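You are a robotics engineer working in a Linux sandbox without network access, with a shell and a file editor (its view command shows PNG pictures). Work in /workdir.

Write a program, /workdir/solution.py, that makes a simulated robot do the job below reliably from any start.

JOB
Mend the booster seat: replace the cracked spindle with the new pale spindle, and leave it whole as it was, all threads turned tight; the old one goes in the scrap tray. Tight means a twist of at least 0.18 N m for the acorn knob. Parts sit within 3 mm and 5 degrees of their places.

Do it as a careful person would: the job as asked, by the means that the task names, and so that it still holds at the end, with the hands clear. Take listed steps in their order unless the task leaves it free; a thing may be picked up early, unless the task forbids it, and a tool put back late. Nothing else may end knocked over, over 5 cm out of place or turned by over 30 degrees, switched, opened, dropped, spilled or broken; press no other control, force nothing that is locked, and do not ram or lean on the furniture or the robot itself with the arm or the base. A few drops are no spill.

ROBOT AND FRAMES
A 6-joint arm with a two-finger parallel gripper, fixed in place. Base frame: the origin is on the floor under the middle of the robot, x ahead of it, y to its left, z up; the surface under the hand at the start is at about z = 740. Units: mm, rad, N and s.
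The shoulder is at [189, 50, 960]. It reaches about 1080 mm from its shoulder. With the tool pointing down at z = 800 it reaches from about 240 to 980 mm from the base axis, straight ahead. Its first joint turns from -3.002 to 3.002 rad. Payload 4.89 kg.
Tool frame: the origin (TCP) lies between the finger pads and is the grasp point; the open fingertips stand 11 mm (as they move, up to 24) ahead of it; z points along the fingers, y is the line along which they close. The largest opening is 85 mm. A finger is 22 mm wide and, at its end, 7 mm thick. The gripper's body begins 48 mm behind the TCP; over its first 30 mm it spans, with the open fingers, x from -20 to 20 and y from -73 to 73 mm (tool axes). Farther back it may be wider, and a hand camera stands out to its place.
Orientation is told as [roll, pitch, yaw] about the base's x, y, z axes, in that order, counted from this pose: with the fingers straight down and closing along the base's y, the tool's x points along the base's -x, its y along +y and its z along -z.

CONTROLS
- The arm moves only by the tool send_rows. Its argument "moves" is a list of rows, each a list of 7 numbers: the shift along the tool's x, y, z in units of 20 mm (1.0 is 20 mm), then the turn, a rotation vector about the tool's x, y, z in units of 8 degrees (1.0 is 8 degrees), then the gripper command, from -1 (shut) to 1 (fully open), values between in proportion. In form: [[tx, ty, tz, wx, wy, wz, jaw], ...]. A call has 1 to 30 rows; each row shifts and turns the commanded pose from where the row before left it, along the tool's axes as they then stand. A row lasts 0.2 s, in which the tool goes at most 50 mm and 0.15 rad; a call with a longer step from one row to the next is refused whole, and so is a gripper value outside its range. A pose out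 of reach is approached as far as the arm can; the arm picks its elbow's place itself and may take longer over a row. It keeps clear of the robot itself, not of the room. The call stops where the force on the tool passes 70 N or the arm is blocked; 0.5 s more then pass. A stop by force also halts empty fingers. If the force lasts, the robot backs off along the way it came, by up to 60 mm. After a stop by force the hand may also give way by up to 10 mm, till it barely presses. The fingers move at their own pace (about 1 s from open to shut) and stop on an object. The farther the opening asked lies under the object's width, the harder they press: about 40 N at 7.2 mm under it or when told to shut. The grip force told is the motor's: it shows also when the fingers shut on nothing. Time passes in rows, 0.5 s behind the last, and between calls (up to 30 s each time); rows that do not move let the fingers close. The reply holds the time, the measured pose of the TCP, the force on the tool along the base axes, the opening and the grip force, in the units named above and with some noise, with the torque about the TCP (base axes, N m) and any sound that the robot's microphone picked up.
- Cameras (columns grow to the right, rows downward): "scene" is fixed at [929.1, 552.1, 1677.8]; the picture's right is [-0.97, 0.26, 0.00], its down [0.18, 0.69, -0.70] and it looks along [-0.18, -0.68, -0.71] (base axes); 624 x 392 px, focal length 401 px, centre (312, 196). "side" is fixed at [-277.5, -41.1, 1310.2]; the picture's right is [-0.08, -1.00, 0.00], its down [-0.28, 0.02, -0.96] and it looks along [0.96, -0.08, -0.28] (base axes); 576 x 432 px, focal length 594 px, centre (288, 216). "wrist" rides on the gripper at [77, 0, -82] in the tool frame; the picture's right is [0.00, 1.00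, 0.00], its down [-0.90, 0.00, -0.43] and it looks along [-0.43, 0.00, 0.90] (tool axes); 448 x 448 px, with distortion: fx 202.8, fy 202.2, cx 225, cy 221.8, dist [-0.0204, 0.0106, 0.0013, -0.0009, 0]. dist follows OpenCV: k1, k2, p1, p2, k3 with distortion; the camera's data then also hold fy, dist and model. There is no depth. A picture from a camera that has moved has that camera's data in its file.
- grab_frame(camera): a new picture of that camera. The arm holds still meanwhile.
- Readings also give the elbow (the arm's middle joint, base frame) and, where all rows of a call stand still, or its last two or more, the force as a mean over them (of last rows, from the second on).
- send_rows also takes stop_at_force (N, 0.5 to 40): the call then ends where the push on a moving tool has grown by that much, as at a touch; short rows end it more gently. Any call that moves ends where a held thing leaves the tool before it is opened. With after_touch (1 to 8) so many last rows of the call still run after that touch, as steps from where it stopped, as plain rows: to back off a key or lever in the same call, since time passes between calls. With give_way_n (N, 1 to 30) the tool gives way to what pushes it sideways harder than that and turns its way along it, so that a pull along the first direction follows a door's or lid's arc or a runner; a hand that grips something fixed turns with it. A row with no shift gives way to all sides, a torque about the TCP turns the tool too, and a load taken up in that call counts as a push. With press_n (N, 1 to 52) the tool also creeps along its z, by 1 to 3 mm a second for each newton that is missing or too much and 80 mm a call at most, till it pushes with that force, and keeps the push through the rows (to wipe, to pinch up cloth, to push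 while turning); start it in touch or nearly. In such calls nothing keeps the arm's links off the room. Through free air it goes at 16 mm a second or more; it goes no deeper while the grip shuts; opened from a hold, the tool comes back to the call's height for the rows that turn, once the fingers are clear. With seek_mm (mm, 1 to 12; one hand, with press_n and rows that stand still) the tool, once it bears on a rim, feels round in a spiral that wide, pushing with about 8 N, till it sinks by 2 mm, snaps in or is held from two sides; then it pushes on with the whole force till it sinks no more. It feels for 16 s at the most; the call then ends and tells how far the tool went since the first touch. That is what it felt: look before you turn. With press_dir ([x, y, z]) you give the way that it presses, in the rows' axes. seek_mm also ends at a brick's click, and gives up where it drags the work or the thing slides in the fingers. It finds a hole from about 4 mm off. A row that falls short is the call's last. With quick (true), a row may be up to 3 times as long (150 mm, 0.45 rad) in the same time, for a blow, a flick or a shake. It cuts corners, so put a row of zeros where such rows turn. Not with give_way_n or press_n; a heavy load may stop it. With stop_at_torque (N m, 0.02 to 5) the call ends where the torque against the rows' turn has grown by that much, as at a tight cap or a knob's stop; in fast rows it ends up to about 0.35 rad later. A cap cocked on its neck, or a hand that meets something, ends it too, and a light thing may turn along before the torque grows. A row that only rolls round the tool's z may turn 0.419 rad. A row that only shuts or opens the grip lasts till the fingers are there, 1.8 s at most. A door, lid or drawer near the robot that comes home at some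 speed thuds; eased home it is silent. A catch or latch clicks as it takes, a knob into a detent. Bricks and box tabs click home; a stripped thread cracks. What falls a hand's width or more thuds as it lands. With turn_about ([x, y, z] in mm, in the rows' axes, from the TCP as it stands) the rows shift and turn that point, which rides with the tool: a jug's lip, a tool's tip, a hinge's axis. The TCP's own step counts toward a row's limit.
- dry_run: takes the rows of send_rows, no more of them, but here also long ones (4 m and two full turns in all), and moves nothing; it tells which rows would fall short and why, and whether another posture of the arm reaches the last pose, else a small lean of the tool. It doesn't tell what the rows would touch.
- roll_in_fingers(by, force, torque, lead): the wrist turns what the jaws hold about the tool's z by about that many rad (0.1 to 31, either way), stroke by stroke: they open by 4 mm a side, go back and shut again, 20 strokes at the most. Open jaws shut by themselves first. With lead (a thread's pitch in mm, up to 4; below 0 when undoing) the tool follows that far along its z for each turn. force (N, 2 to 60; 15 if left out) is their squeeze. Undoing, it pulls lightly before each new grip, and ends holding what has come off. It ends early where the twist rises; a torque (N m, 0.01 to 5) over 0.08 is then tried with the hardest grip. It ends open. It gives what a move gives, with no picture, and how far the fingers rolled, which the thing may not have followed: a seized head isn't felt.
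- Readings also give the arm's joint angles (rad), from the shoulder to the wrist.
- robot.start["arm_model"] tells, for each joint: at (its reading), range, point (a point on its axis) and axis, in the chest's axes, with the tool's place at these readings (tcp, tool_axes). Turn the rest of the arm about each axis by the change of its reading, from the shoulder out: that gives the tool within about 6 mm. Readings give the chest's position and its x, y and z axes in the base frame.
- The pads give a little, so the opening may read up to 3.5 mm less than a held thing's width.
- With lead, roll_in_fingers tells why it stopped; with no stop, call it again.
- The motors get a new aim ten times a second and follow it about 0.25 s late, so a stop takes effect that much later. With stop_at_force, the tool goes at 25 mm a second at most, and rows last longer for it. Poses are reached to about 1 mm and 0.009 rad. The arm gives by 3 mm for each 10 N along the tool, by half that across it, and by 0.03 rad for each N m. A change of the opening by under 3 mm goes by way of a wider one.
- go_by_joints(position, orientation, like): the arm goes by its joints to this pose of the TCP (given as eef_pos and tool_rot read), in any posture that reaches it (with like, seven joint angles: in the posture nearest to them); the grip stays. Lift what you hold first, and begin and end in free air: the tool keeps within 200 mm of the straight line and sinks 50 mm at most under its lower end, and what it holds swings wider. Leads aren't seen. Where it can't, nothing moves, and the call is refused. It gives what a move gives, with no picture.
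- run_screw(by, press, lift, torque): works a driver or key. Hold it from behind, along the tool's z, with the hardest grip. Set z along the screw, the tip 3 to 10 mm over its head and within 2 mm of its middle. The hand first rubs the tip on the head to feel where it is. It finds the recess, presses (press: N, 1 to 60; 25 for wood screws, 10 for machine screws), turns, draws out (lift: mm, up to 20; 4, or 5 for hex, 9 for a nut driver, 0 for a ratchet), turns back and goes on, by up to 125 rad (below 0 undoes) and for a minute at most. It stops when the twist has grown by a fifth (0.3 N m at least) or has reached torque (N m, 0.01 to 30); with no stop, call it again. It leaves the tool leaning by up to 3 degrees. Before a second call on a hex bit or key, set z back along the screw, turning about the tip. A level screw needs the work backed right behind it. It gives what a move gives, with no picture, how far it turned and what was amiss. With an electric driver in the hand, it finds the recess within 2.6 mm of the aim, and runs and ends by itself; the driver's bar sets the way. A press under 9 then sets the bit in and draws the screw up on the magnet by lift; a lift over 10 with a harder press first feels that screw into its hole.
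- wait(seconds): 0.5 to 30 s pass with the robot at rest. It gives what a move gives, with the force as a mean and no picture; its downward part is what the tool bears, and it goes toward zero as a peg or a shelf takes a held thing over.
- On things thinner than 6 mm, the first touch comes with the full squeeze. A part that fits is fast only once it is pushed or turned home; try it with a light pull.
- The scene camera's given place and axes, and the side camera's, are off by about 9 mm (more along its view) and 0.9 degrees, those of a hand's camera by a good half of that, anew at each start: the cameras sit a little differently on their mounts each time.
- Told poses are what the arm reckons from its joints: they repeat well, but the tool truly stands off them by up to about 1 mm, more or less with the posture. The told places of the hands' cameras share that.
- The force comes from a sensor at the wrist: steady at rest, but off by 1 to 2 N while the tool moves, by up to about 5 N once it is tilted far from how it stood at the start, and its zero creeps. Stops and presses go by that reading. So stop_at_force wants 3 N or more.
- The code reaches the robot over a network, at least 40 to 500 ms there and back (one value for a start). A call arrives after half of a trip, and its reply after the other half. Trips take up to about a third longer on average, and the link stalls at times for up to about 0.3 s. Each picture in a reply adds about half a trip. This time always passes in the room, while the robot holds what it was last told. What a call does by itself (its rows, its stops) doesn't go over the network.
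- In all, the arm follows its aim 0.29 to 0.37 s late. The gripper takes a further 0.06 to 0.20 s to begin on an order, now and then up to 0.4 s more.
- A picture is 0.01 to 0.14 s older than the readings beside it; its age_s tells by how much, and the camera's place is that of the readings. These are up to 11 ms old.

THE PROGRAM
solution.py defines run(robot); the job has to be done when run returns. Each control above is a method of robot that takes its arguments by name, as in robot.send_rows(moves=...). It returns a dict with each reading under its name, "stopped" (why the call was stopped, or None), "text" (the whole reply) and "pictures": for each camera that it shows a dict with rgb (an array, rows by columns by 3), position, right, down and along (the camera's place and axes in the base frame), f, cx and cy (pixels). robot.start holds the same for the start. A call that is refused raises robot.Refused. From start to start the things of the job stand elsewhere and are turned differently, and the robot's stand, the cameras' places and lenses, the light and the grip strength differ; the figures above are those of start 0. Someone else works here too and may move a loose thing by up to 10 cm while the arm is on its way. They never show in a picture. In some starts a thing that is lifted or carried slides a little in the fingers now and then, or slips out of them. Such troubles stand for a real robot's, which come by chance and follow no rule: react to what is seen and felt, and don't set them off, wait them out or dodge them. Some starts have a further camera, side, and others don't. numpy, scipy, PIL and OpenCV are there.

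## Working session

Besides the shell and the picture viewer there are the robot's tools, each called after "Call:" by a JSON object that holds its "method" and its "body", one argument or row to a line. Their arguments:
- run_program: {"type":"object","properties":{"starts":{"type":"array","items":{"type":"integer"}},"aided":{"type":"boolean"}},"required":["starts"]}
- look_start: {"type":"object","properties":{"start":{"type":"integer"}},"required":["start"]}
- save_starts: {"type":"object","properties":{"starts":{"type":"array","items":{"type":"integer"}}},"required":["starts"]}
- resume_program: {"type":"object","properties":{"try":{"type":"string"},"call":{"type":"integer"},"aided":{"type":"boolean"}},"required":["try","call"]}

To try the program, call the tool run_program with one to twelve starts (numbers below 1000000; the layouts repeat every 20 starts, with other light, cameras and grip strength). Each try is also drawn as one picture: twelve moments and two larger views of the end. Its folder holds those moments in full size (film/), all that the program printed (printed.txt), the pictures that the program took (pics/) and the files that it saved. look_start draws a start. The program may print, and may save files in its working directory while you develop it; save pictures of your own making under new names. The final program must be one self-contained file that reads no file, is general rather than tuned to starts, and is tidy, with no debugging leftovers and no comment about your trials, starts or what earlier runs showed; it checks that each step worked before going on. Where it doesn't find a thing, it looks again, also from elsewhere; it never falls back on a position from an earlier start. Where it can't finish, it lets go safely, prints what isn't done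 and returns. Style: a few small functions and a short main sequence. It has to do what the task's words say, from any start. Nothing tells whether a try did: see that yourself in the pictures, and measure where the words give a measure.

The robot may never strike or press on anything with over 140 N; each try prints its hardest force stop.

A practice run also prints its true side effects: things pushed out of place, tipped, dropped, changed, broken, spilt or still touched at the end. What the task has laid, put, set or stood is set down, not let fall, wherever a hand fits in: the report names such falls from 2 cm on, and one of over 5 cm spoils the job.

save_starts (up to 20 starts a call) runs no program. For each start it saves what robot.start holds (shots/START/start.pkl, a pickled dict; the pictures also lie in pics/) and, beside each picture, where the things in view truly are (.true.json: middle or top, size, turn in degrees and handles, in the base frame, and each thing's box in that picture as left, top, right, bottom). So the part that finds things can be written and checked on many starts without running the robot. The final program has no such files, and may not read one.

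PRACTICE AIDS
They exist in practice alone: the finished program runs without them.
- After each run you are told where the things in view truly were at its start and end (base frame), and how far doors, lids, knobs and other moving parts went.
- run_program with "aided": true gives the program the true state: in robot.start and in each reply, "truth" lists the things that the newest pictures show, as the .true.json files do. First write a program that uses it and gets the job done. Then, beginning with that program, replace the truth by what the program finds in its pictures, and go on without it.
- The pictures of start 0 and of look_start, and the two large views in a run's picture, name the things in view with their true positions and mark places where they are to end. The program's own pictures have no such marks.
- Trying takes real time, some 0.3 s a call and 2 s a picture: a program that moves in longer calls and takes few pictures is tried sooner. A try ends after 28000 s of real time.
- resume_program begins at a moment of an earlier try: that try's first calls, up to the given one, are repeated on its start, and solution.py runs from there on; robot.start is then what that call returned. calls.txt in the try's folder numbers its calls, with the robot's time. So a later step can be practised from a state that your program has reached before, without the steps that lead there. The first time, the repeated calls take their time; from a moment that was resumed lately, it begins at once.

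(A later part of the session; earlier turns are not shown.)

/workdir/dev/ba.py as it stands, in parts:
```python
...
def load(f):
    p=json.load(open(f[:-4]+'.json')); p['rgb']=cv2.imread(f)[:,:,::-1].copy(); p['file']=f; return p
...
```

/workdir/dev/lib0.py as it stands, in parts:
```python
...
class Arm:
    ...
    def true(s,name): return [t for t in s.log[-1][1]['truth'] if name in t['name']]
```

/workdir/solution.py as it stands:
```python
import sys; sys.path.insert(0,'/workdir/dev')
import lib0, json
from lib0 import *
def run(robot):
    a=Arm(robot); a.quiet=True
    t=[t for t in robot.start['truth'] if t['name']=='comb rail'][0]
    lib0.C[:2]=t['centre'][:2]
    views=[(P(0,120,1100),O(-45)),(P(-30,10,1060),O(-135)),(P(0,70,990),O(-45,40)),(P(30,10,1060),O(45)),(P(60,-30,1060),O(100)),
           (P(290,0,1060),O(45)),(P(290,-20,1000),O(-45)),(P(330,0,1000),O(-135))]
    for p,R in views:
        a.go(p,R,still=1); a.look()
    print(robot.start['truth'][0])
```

View /workdir/v/m.png

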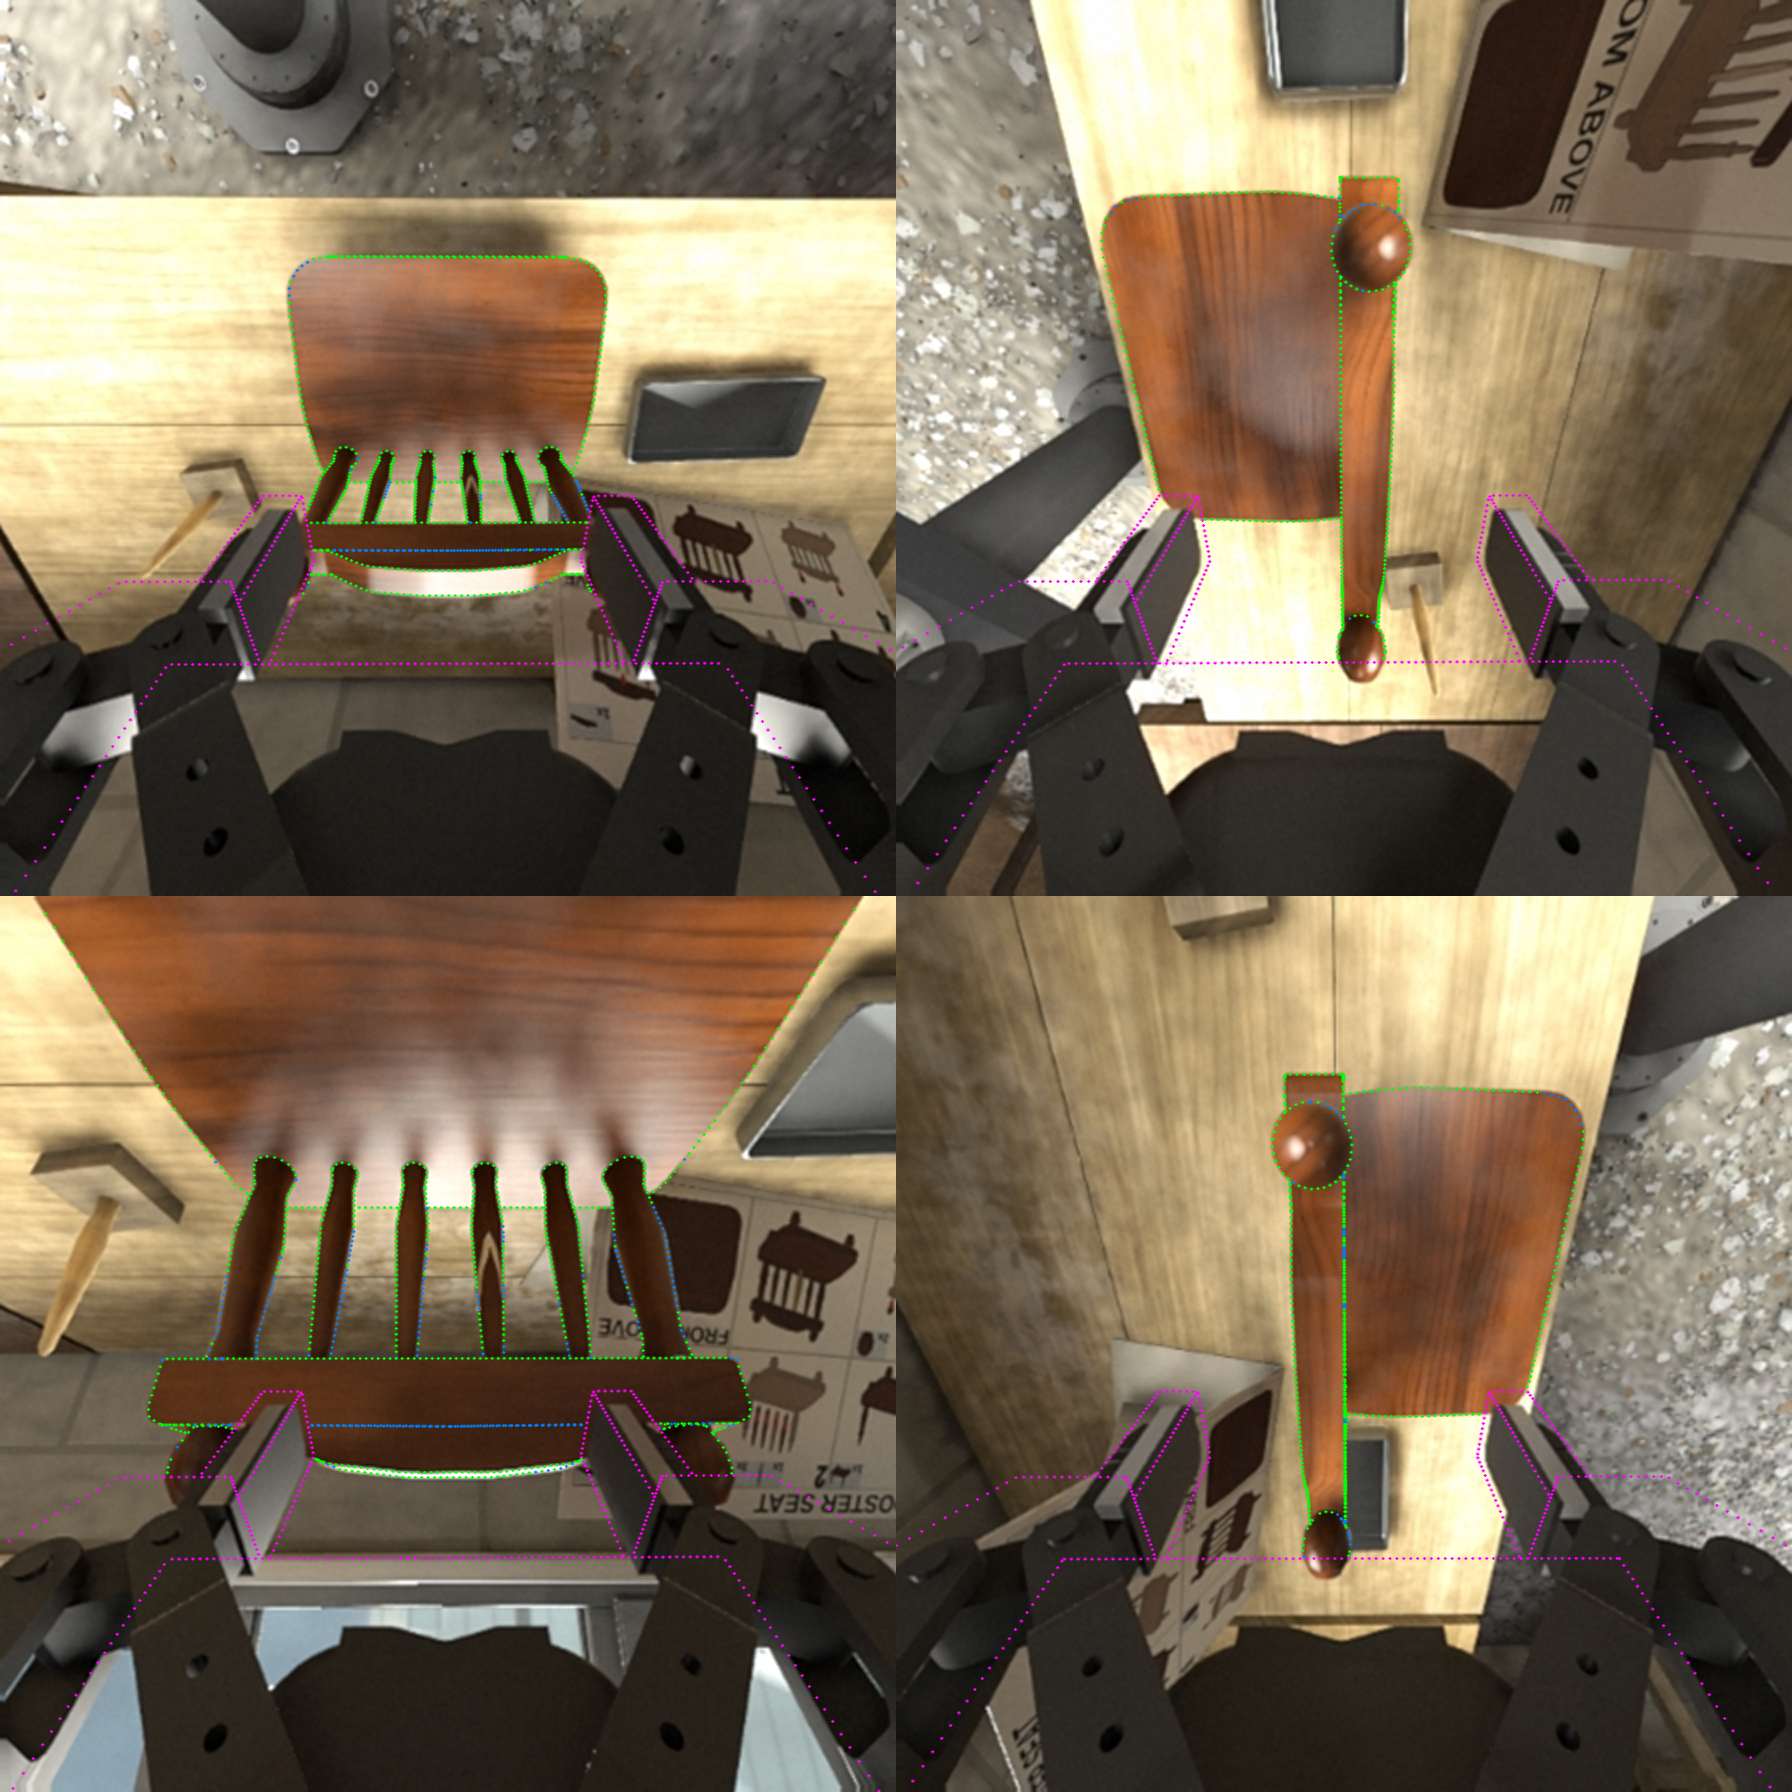

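```bash
cd /workdir; ls; ls dev; wc -l dev/*.py solution.py; cat dev/vision.py
```

```text
dev
pics
runs
shots
solution.py
start0
v
__pycache__
ba.py
geo.py
lib0.py
mont.py
rect.py
t1.py
tools.py
vision.py
   42 dev/ba.py
   25 dev/geo.py
   52 dev/lib0.py
   11 dev/mont.py
   27 dev/rect.py
    8 dev/t1.py
   36 dev/tools.py
  264 dev/vision.py
   12 solution.py
  477 total
import cv2
import numpy as np
from scipy.ndimage import gaussian_filter1d, map_coordinates
from scipy.spatial.transform import Rotation

TABLE = 740.0
SEAT_TOP = 74.0
RAIL_BOTTOM = 199.0
RAIL_END_HEIGHT = 30.0
POSTS = (105.0, -105.0)
SOCKETS = (-63.0, -21.0, 21.0, 63.0)
SOCKET_FLOOR = 60.0
STAND_FLOOR = 10.0


# ---------------------------------------------------------------- poses

def shift(x=0.0, y=0.0, z=0.0):
    pose = np.eye(4)
    pose[:3, 3] = x, y, z
    return pose


def turn(x=0.0, y=0.0, z=0.0):
    """Pose turned by a rotation vector given in degrees."""
    pose = np.eye(4)
    pose[:3, :3] = Rotation.from_rotvec([x, y, z], degrees=True).as_matrix()
    return pose


def nudge(six):
    return shift(*six[:3]) @ turn(*six[3:])


def apply(pose, points):
    return np.asarray(points, float) @ pose[:3, :3].T + pose[:3, 3]


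inv = np.linalg.inv


# ---------------------------------------------------------------- shapes
# A solid is a stack of rings (rings x points x 3); a shape is a list of solids.

def capped(rings):
    rings = np.asarray(rings, float)
    lids = [np.broadcast_to(ring.mean(0), ring.shape)[None] for ring in (rings[0], rings[-1])]
    return np.concatenate([lids[0], rings, lids[1]])


def lathe(profile, sides=20):
    angle = np.arange(sides) * 2 * np.pi / sides
    return capped([np.c_[r * np.cos(angle), r * np.sin(angle), np.full(sides, z)] for z, r in profile])


def prism(outline, low, high):
    return capped([np.c_[outline, np.full(len(outline), z)] for z in (low, high)])


def mirrored(half):
    return half + [(-x, y) for x, y in reversed(half)]


def slab(length, width, low, high):
    return prism(mirrored([(length / 2, -width / 2), (length / 2, width / 2)]), low, high)


def moved(pose, shape):
    return [apply(pose, solid) for solid in shape]


SEAT_HALF = [(100, -188), (113, -186), (125, -179), (134, -168), (138, -150), (140.5, -90), (141, -60),
             (139.5, -35), (137, -10), (134, 10), (126, 23), (110, 30)]
POST = [(74, 12), (88, 9), (126, 12.7), (182, 8.8), (199, 11), (199, 6), (224, 6), (227.5, 4), (227.5, 3), (241, 3)]
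SPINDLE_P = [(0, 3.5), (2, 5), (14, 5), (14, 7.5), (26, 6.5), (56, 9), (139, 4.7), (146, 4.5), (151, 1.5)]
KNOB_P = [(0, 9), (3, 10.5), (11, 13.5), (18, 14), (25, 12), (32, 7), (35, 2)]
RAIL_HALF = [(130, 0), (130, 22), (128, 27), (122, 30), (82, 30), (58, 43), (50, 46), (20, 49.5)]

def shapes():
    global SEAT, SPINDLE, KNOB, RAIL, STAND, TRAY
    SEAT = [prism(mirrored(SEAT_HALF), 50, SEAT_TOP)] + [apply(shift(x), lathe(POST)) for x in POSTS]
    SPINDLE = [lathe(SPINDLE_P)]
    KNOB = [lathe(KNOB_P)]
    RAIL = [apply(turn(x=90), prism(mirrored(RAIL_HALF), -11, 11))] + \
           [apply(shift(x), lathe([(29.9, 6.4), (30.1, 6.4)])) for x in POSTS]
    STAND = [slab(70, 70, 0, 24)]
    TRAY = [slab(200, 100, 0, 24)]
shapes()


def chair_shape(sockets=SOCKETS, rail=True, knobs=POSTS):
    shape = list(SEAT)
    for x in sockets:
        shape += moved(shift(x, 0, SOCKET_FLOOR), SPINDLE)
    if rail:
        shape += moved(shift(z=RAIL_BOTTOM), RAIL)
    for x in knobs:
        shape += moved(shift(x, 0, RAIL_BOTTOM + RAIL_END_HEIGHT), KNOB)
    return shape


def fingertip(width):
    """How far the fingertips stand ahead of the TCP at this opening."""
    return np.interp(width, [0, 30, 60, 85], [24, 23, 18.5, 11])


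def hand_shape(width):
    """A slightly generous hull of the gripper, in the tool frame."""
    y, z = width / 2, fingertip(width)
    pad = [(y - 1, z + 2), (y - 1, z - 40), (y + 10, z - 40), (y + 10, z + 2)]
    links = [(y - 1, z - 37), (5, -75), (5, -100), (75, -100), (y * .4 + 62, -55), (y + 20, z - 37)]
    finger = [apply(turn(x=120 / 3 ** .5, y=120 / 3 ** .5, z=120 / 3 ** .5), prism(outline, -half, half))
              for outline, half in ((pad, 12), (links, 18))]
    return finger + moved(turn(z=180), finger) + [slab(44, 80, -120, -46), lathe([(-120, 40), (-75, 40)], 8)]


def corners(solid):
    """The four corners of each face between two rings."""
    following = np.roll(solid, -1, 1)
    return solid[:-1], following[:-1], following[1:], solid[1:]


def hidden(points, eye, shape):
    """Which points lie behind a face of the shape, seen from the eye."""
    covered = np.zeros(len(points), bool)
    for solid in shape:
        a, b, c, d = (corner.reshape(-1, 3) - eye for corner in corners(solid))
        triangles = np.concatenate([np.stack([a, b, c], 2), np.stack([a, c, d], 2)])
        triangles = triangles[np.linalg.det(triangles) < -1e-3]
        weights = inv(triangles) @ (points - eye).T
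        covered |= ((weights.min(1) > 0) & (weights.sum(1) > 1)).any(0)
    return covered


def outline(shape, eye, spacing):
    """Points and tangents along the silhouettes and sharp edges that face the eye."""
    starts, ends = [], []
    for solid in shape:
        a, b, c, d = corners(solid)
        normal = np.cross(c - a, d - b)
        normal /= np.linalg.norm(normal, axis=2, keepdims=True) + 1e-9
        front = (normal * (eye - a)).sum(2) > 0
        lengthwise = front != np.roll(front, 1, 1)
        sharp = (normal[1:] * normal[:-1]).sum(2) < 0.3
        around = (front[1:] != front[:-1]) | (front[1:] & sharp)
        starts += [a[lengthwise], a[1:][around]]
        ends += [d[lengthwise], b[1:][around]]
    start = np.concatenate(starts)
    edge = np.concatenate(ends) - start
    length = np.linalg.norm(edge, axis=1)
    run = np.cumsum(length / np.linalg.norm(start + edge / 2 - eye, axis=1))
    marks = np.arange(spacing / 2, run[-1], spacing)
    k = np.searchsorted(run, marks)
    part = 1 - (run[k] - marks) / np.diff(run, prepend=0)[k]
    return start[k] + edge[k] * part[:, None], edge[k] / length[k, None]


# ---------------------------------------------------------------- pictures

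class View:
    """An undistorted picture with its camera's pose; mount corrects the told pose of the hand camera."""

    def __init__(self, picture, mount=None, hand=()):
        self.focal = np.array([picture["f"], picture.get("fy", picture["f"])])
        self.centre = np.array([picture["cx"], picture["cy"]])
        rgb = np.asarray(picture["rgb"], np.float32)
        self.size = np.array(rgb.shape[1::-1])
        lens = np.array([[self.focal[0], 0, self.centre[0]], [0, self.focal[1], self.centre[1]], [0, 0, 1]])
        maps = cv2.initUndistortRectifyMap(lens, np.array(picture.get("dist", [0] * 5), float), None, lens,
                                           tuple(self.size), cv2.CV_32FC1)
        self.rgb = cv2.remap(rgb, *maps, cv2.INTER_CUBIC, borderMode=cv2.BORDER_REPLICATE).clip(0, 255)
        self.told = shift(*picture["position"])
        self.told[:3, :3] = Rotation.from_matrix(np.c_[picture["right"], picture["down"], picture["along"]]).as_matrix()
        self.mount = np.zeros(6) if mount is None else mount
        self.hand = list(hand)

    @property
    def pose(self):
        return self.told @ nudge(self.mount)

    def project(self, points, pose=None):
        local = apply(inv(self.pose if pose is None else pose), points)
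        return local[..., :2] / np.maximum(local[..., 2:], 1) * self.focal + self.centre

    def contains(self, pixels, margin=4):
        return ((pixels > margin) & (pixels < self.size - 1 - margin)).all(-1)

    def colours(self, pixels):
        return np.stack([map_coordinates(self.rgb[..., k], [pixels[..., 1], pixels[..., 0]], order=1, mode="nearest")
                         for k in range(3)], -1)


def visible_outline(view, shape, others=()):
    """Outline points of a shape (base frame) that the view shows, with their normals in the picture."""
    eye = view.pose[:3, 3]
    points, tangents = outline(shape, eye, 3.0 / view.focal[0])
    keep = view.contains(view.project(points), 6)
    points, tangents = points[keep], tangents[keep]
    ray = (points - eye) / np.linalg.norm(points - eye, axis=1, keepdims=True)
    side = np.cross(tangents, ray)
    side /= np.linalg.norm(side, axis=1, keepdims=True) + 1e-9
    keep = ~hidden(points - 0.7 * ray, eye, shape)
    for sign in (-2, 2):
        keep &= ~hidden(points + sign * side - 3 * ray, eye, view.hand + list(others))
    along = view.project(points + 0.1 * tangents) - view.project(points)
    normals = along[:, ::-1] * [1, -1] / (np.linalg.norm(along, axis=1, keepdims=True) + 1e-9)
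    return points[keep], normals[keep]


def edge_offsets(view, pixels, normals, reach):
    """Distance along each normal to the most likely colour edge, and that edge's contrast."""
    steps = np.arange(-reach - 2, reach + 2.1, 0.5)
    line = pixels[:, None] + steps[:, None] * normals[:, None]
    across = normals[:, None, ::-1] * [1, -1]
    colour = sum(view.colours(line + k * across) for k in (-1, 0, 1)) / 3
    slope = gaussian_filter1d(colour, 1.2, axis=1, order=1) * 2
    chroma = slope - colour * ((slope * colour).sum(2) / ((colour ** 2).sum(2) + 30))[..., None]
    contrast = np.sqrt((slope ** 2).sum(2) + 8 * (chroma ** 2).sum(2))
    peak = (contrast > np.roll(contrast, 1, 1)) & (contrast >= np.roll(contrast, -1, 1)) & (abs(steps) <= reach)
    best = (peak * np.sqrt(contrast) * np.exp(-(steps / reach) ** 2)).argmax(1).clip(1, len(steps) - 2)
    rows = np.arange(len(best))
    before, top, after = (contrast[rows, best + k] for k in (-1, 0, 1))
    fine = (0.25 * (after - before) / np.maximum(2 * top - before - after, 1e-6)).clip(-0.5, 0.5)
    return steps[best] + fine, top * peak[rows, best]


def fit(shape, pose, views, slack, reaches=(6, 4, 2.5, 2), others=(), mount_slack=(0,) * 6):
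    """Fit the shape's outline to the edges in the views.

    slack is the expected error of each pose parameter (mm, degrees; 0 holds it), mount_slack that of the hand
    camera's mount, which is then refined in place. Returns the pose and the share of the outline that was found.
    """
    slack = np.r_[slack, mount_slack].astype(float)
    free = np.flatnonzero(slack)
    state = np.r_[np.zeros(6), views[0].mount]
    prior = np.r_[np.zeros(6), np.zeros(6)]

    def pixels(view, points, at):
        return view.project(apply(pose @ nudge(at[:6]), points), view.told @ nudge(at[6:]))

    for reach in reaches:
        now = pose @ nudge(state[:6])
        seen = [visible_outline(view, moved(now, shape), others) for view in views]
        seen = [(view, apply(inv(now), points), normals) for view, (points, normals) in zip(views, seen) if len(points)]
        if sum(len(points) for _, points, _ in seen) < 20:
            return pose, 0.0

        def along_normals(at):
            return np.concatenate([(pixels(view, points, at) * normals).sum(1) for view, points, normals in seen])

        jacobian = np.stack([along_normals(state + 0.01 * np.eye(12)[k]) - along_normals(state) for k in free], 1) * 100
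        for _ in range(2):
            offset, contrast = np.concatenate(
                [edge_offsets(view, pixels(view, points, state), normals, reach) for view, points, normals in seen], 1)
            step = np.zeros(len(free))
            for _ in range(8):
                miss = offset - jacobian @ step
                weight = contrast ** 2 / (contrast ** 2 + 100) / (1 + (4 * miss / reach) ** 2) / 2
                step = np.linalg.solve(jacobian.T * weight @ jacobian + np.diag(slack[free] ** -2),
                                       jacobian.T * weight @ offset - (state - prior)[free] / slack[free] ** 2)
            state[free] += step
        views[0].mount[:] = state[6:]
    fit.last = miss, contrast
    return pose @ nudge(state[:6]), float(np.mean((abs(miss) < 0.8) & (contrast > 4)))
```

```bash
cd /workdir; cat dev/lib0.py; cat dev/tools.py; cat dev/geo.py; cat solution.py
```

```text
import numpy as np, pickle, os, time
from scipy.spatial.transform import Rotation as Ro
np.set_printoptions(precision=1,suppress=True,linewidth=170)
R0=np.diag([-1.,1,-1]); z=np.array([0,0,1.])
def pose(r):
    return np.array(r['eef_pos'],float), Ro.from_euler('xyz',r['tool_rot']).as_matrix()@R0
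def rot(ax,deg):
    ax=np.array(ax,float); return Ro.from_rotvec(ax/np.linalg.norm(ax)*np.radians(deg)).as_matrix()
def O(yaw,pitch=0,roll=0): return rot(z,yaw)@rot([0,1,0],-pitch)@R0@rot(z,roll)
def jaw(w): return float(np.clip(w/42.5-1,-1,1))
C=np.array([684.4,-189.6,0]); u=np.array([-1,-1,0])/2**.5; f=np.array([-1,1,0])/2**.5
def P(a,b,c): return C+u*a+f*b+z*c
def L(p): p=np.array(p)-C; return np.array([p@u,p@f,p[2]])
class Arm:
    def __init__(s,robot,j=1):
        s.robot=robot; s.r=robot.start; s.jaw=j; s.log=[]; s.n=0; s.p,s.R=pose(s.r); s.quiet=False
    def show(s,tag):
        r=s.r; s.n+=1
        extra=[l for l in r['text'].split('\n') if not l.startswith(('time_s','eef_pos','tool_rot','force:','ft_torque','width','grip_force','joint','elbow','chest','mean force','hardest'))]
        p,R=pose(r); F=np.array(r.get('mean force',r['force']))
        if not s.quiet or r['stopped']: print(s.n,tag,'|',L(p),'e',p-s.p,np.degrees(Ro.from_matrix(R@s.R.T).as_rotvec()),'F',np.array([F@u,F@f,F[2]]),r['ft_torque'],'w',r['width'],r['grip_force'],'j7 %.1f'%r['joint angles'][-1],(r['stopped'] or '')[:70],[e for e in extra if not e.startswith('stopped')] or '')
    def rows(s,p,R,step=40,turn=.14):
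        p0,Ra=s.p,s.R
        w=Ro.from_matrix(Ra.T@R).as_rotvec()
        n=max(1,int(np.ceil(max(np.linalg.norm(p-p0)/step,np.linalg.norm(w)/turn))))
        return [[*((Ra@Ro.from_rotvec(w*i/n).as_matrix()).T@(p-p0)/n/20),*(w/n/np.radians(8)),s.jaw] for i in range(n)]
    def go(s,p,R=None,step=40,still=0,**k):
        rows=s.rows(np.array(p,float),s.R if R is None else R,step)+[[0,0,0,0,0,0,s.jaw]]*still
        for i in range(0,len(rows),30):
            s.raw(rows[i:i+30],'go',**k)
            if s.r['stopped']: break
    def raw(s,rows,tag='raw',**k):
        s.r=s.robot.send_rows(moves=[[float(v) for v in r] for r in rows],**k)
        for r in rows:
            s.p=s.p+s.R@np.array(r[:3])*20; s.R=s.R@Ro.from_rotvec(np.array(r[3:6])*np.radians(8)).as_matrix()
        s.show(f'{tag} {k or ""}')
        if s.r['stopped'] or 'press_n' in k or 'give_way_n' in k or np.linalg.norm(s.p-pose(s.r)[0])>2.5: s.p,s.R=pose(s.r)
        if 'out of reach' in s.r['text']: raise SystemExit
    def spin(s,ang,dz=0,rate=.41,**k):
        n=int(np.ceil(abs(ang)/rate))
        s.raw([[0,0,dz/n/20,0,0,ang/n/np.radians(8),s.jaw]]*n,'spin',**k)
    def grip(s,w):
        s.jaw=jaw(w); s.raw([[0,0,0,0,0,0,s.jaw]],f'grip {w}')
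    def call(s,name,**k):
        s.r=getattr(s.robot,name)(**k); s.show(f'{name} {k}')
        if name!='wait': s.p,s.R=pose(s.r)
    def look(s,cam='wrist',names=()):
        g=s.robot.grab_frame(camera=cam); s.n+=1
        s.log.append((s.r,g)); pickle.dump(s.log,open('log.pkl','wb'))
        print(s.n,'look',cam,[(t['name'],L(t['centre']).round(1).tolist(),t['yaw'],t['tilt']) for t in g.get('truth',[]) if any(n in t['name'] for n in names)])
        return g
    def true(s,name): return [t for t in s.log[-1][1]['truth'] if name in t['name']]
import pickle,json,glob,sys,time
import numpy as np,cv2
from scipy.spatial.transform import Rotation
np.set_printoptions(precision=2,suppress=True,linewidth=180)
import vision as V
from vision import *
def tool(r):
    T=shift(*r['eef_pos']); T[:3,:3]=Rotation.from_euler('xyz',r['tool_rot']).as_matrix()@np.diag([-1.,1,-1]); return T
def loadviews(run,mount):
    log=pickle.load(open(f'/workdir/runs/{run}/log.pkl','rb'))
    return [View(g['pictures']['wrist'],mount,moved(tool(r),hand_shape(r['width']))) for r,g in log if 'wrist' in g['pictures']],[g.get('truth') for r,g in log if 'wrist' in g['pictures']]
def tpose(t,base=True):
    return shift(t['centre'][0],t['centre'][1],t['foot_top_z'][0])@turn(z=t['yaw'])
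def truth(n): return {t['name']:t for t in json.load(open(f'/workdir/shots/{n%20}/pics/000_scene.true.json'))['things']}
def chair_true(n):
    T=json.load(open(f'/workdir/shots/{n%20}/pics/000_scene.true.json'))['things']
    c=np.mean([t['centre'][:2] for t in T if t['name'] in('dark spindle','cracked spindle','comb rail','acorn knob')],0)
    return shift(*c,740)@turn(z=-135)
def six(T): return np.r_[T[:3,3],Rotation.from_matrix(T[:3,:3]).as_rotvec(degrees=True)]
def draw(view,shape,s=2,others=(),hand=True,gam=1):
    im=cv2.resize((255*(view.rgb[:,:,::-1]/255)**gam).astype(np.uint8),None,fx=s,fy=s,interpolation=cv2.INTER_CUBIC)
    def dot(p,c): cv2.circle(im,tuple(np.round(((p+.5)*s-.5)*8).astype(int)),7,c,-1,cv2.LINE_AA,3)
    if hand and view.hand:
        p,_=outline(view.hand,view.pose[:3,3],.015)
        for q in view.project(p[~hidden(p+(view.pose[:3,3]-p)*.01,view.pose[:3,3],view.hand)]):
            if abs(q).max()<2000: dot(q,(255,0,255))
    if len(shape):
        p,n=visible_outline(view,shape,others)
        if len(p):
            px=view.project(p); o,c=edge_offsets(view,px,n,2)
            for q,oo,cc in zip(px,o,c): dot(q,(0,255,0) if abs(oo)<.8 and cc>4 else (255,128,0))
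    return im
def sheet(ims,cols,name='m'):
    ims=list(ims)
    while len(ims)%cols: ims.append(np.zeros_like(ims[0]))
    cv2.imwrite(f'/workdir/v/{name}.png',np.vstack([np.hstack(ims[r:r+cols]) for r in range(0,len(ims),cols)]))
import numpy as np,json,itertools
from lib0 import *
def links(p,R):
    zt=R[:,2]; W3=p-242*zt; d=W3[:2]-[60,0]; r=np.hypot(*d)
    az=np.arctan2(d[1],d[0])-np.arcsin(134/r); rad=np.array([np.cos(az),np.sin(az),0]); a=np.cross(z,rad)
    b=np.cross(zt,a); b/=np.linalg.norm(b); 
    W2=W3-100*b; W1=W2-127*a
    S=np.array([60,0,960.])+7*a
    reach=np.linalg.norm(W1-S)
    pts=[np.linspace(p-60*zt,W3-30*zt,12),np.linspace(W3,W2-30*b,8),np.linspace(W2,W1-30*a,8),np.linspace(W1,W1-150*rad+60*z,8)]
    return np.vstack(pts),reach,W1
if __name__=='__main__':
    Cs=sorted({tuple(t['centre'][:2]) for i in range(20) for t in json.load(open(f'../shots/{i}/pics/000_scene.true.json'))['things'] if t['name']=='comb rail'})
    def test(C0,al,sg,be,du=0):
        C0=np.array([*C0,0]); 
        R=O(-135 if sg>0 else 45)@rot([0,1,0],al); R=rot(u,be)@R
        p=C0+u*(-310+sg*35+du)+f*8+z*762
        pts,reach,W1=links(p,R)
        q=np.stack([(pts-C0)@u,(pts-C0)@f,pts[:,2]],1)
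        dback=np.linalg.norm(np.maximum(np.abs(q-[0,0,860])-[118,12,121],0),axis=1).min()-42
        dseat=np.linalg.norm(np.maximum(np.abs(q-[0,78,776])-[141,109,36],0),axis=1).min()-42
        return min(dback,dseat),reach,(R[:,2]@f)
    print('as run',test((684,-190),35,1,0))
    for al,sg,be in itertools.product([0,15,25],[1,-1],[0,20,30,40]):
        r=np.array([test(c,al,sg,be,-10) for c in Cs]); print(al,sg,be,'clear',r[:,0].min().round(),'reach',r[:,1].max().round(),np.sort(r[:,1])[-2].round(),r[0,2].round(2))
import sys; sys.path.insert(0,'/workdir/dev')
import lib0, json
from lib0 import *
def run(robot):
    a=Arm(robot); a.quiet=True
    t=[t for t in robot.start['truth'] if t['name']=='comb rail'][0]
    lib0.C[:2]=t['centre'][:2]
    views=[(P(0,120,1100),O(-45)),(P(-30,10,1060),O(-135)),(P(0,70,990),O(-45,40)),(P(30,10,1060),O(45)),(P(60,-30,1060),O(100)),
           (P(290,0,1060),O(45)),(P(290,-20,1000),O(-45)),(P(330,0,1000),O(-135))]
    for p,R in views:
        a.go(p,R,still=1); a.look()
    print(robot.start['truth'][0])
```

View /workdir/start0/pics/000_scene.png

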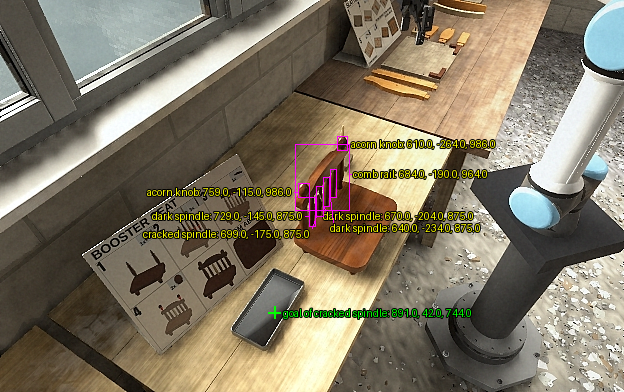

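```bash
cd /workdir; python3 -c "
import json
T=json.load(open('shots/0/pics/000_scene.true.json'))
print(T.keys())
for t in T['things']: print(t)
"; ls runs; ls runs/012_start0 runs/012_start0/pics; cat dev/t1.py; cat dev/mont.py; python3 dev/mont.py v/m.png 4 0.75 $(for i in 0 1 2 3 4 5 6 7 8 9 10 11; do echo shots/$i/pics/000_scene.png; done)
```

```text
dict_keys(['time_s', 'things'])
{'name': 'dark spindle', 'centre': [729.0, -145.0, 875.0], 'size': [18.0, 18.0, 151.0], 'yaw': -135.0, 'tilt': 0, 'foot_top_z': [800.0, 951.0], 'box': [309, 197, 315, 226]}
{'name': 'pale spindle', 'centre': [541.0, -445.0, 825.0], 'size': [18.0, 18.0, 151.0], 'yaw': -127.0, 'tilt': 0, 'foot_top_z': [750.0, 901.0]}
{'name': 'dark spindle', 'centre': [670.0, -204.0, 875.0], 'size': [18.0, 18.0, 151.0], 'yaw': -135.0, 'tilt': 0, 'foot_top_z': [800.0, 951.0], 'box': [323, 177, 329, 206]}
{'name': 'dark spindle', 'centre': [640.0, -234.0, 875.0], 'size': [18.0, 18.0, 151.0], 'yaw': -135.0, 'tilt': 0, 'foot_top_z': [800.0, 951.0], 'box': [330, 169, 336, 197]}
{'name': 'comb rail', 'centre': [684.0, -190.0, 964.0], 'size': [260.0, 22.0, 50.0], 'yaw': -135.0, 'tilt': 0, 'foot_top_z': [939.0, 989.0], 'box': [295, 144, 349, 210]}
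{'name': 'acorn knob', 'centre': [759.0, -115.0, 986.0], 'size': [28.0, 28.0, 35.0], 'yaw': -135.0, 'tilt': 0, 'foot_top_z': [969.0, 1004.0], 'box': [298, 183, 309, 197]}
{'name': 'acorn knob', 'centre': [610.0, -264.0, 986.0], 'size': [28.0, 28.0, 35.0], 'yaw': -135.0, 'tilt': 0, 'foot_top_z': [969.0, 1004.0], 'box': [337, 136, 347, 150]}
{'name': 'cracked spindle', 'centre': [699.0, -175.0, 875.0], 'size': [18.0, 18.0, 151.0], 'yaw': -135.0, 'tilt': 0, 'foot_top_z': [800.0, 951.0], 'box': [316, 186, 323, 216]}
{'name': 'scrap', 'top': [891.0, 42.0, 744.0], 'size': [194.0, 94.0], 'yaw': -133.0}
002_start0
003_start0
004_start0
005_start0
006_start0
007_start0
008_start0
009_start0
010_start0
011_start0
012_start0
012_start1
012_start2
012_start3
012_start4
012_start5
012_start6
012_start7
012_start8
012_start9
runs/012_start0:
calls.txt
film
film.png
log.pkl
pics
printed.txt
solution.py

runs/012_start0/pics:
000_scene.json
000_scene.png
000_side.json
000_side.png
000_wrist.json
000_wrist.png
002_wrist.json
002_wrist.png
005_wrist.json
005_wrist.png
007_wrist.json
007_wrist.png
010_wrist.json
010_wrist.png
012_wrist.json
012_wrist.png
015_wrist.json
015_wrist.png
017_wrist.json
017_wrist.png
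020_wrist.json
020_wrist.png
from tools import *
for n in range(10):
    m=np.zeros(6); vs,_=loadviews(f'012_start{n}',m); T0=chair_true(n); t=time.time()
    T=T0; ms=(5,5,8,.7,.7,.7)
    T,q=fit(chair_shape(),T,vs[:1],(20,20,0,0,0,5),(10,6,3),mount_slack=ms)
    T,q=fit(chair_shape(),T,vs[:5],(20,20,2,0,0,5),(10,6,4,2.5,2),mount_slack=ms)
    print(n,six(inv(T0)@T),m,round(q,2),np.median(abs(fit.last[0])).round(2),round(time.time()-t,1))
    if n==0: sheet([draw(v,moved(T,chair_shape())) for v in vs[:4]],2)
import sys,cv2,numpy as np
# mont.py out cols scale files...
out,cols,sc=sys.argv[1],int(sys.argv[2]),float(sys.argv[3])
ims=[]
for f in sys.argv[4:]:
    im=cv2.imread(f); im=cv2.resize(im,None,fx=sc,fy=sc,interpolation=cv2.INTER_CUBIC if sc>1 else cv2.INTER_AREA)
    cv2.putText(im,'/'.join(f.split('/')[-3:])[-34:],(3,14),0,.45,(0,255,0),1); ims.append(im)
H=max(i.shape[0] for i in ims);W=max(i.shape[1] for i in ims)
ims=[cv2.copyMakeBorder(i,0,H-i.shape[0],0,W-i.shape[1],0) for i in ims]
while len(ims)%cols: ims.append(np.zeros_like(ims[0]))
cv2.imwrite(out,np.vstack([np.hstack(ims[r:r+cols]) for r in range(0,len(ims),cols)]))
```

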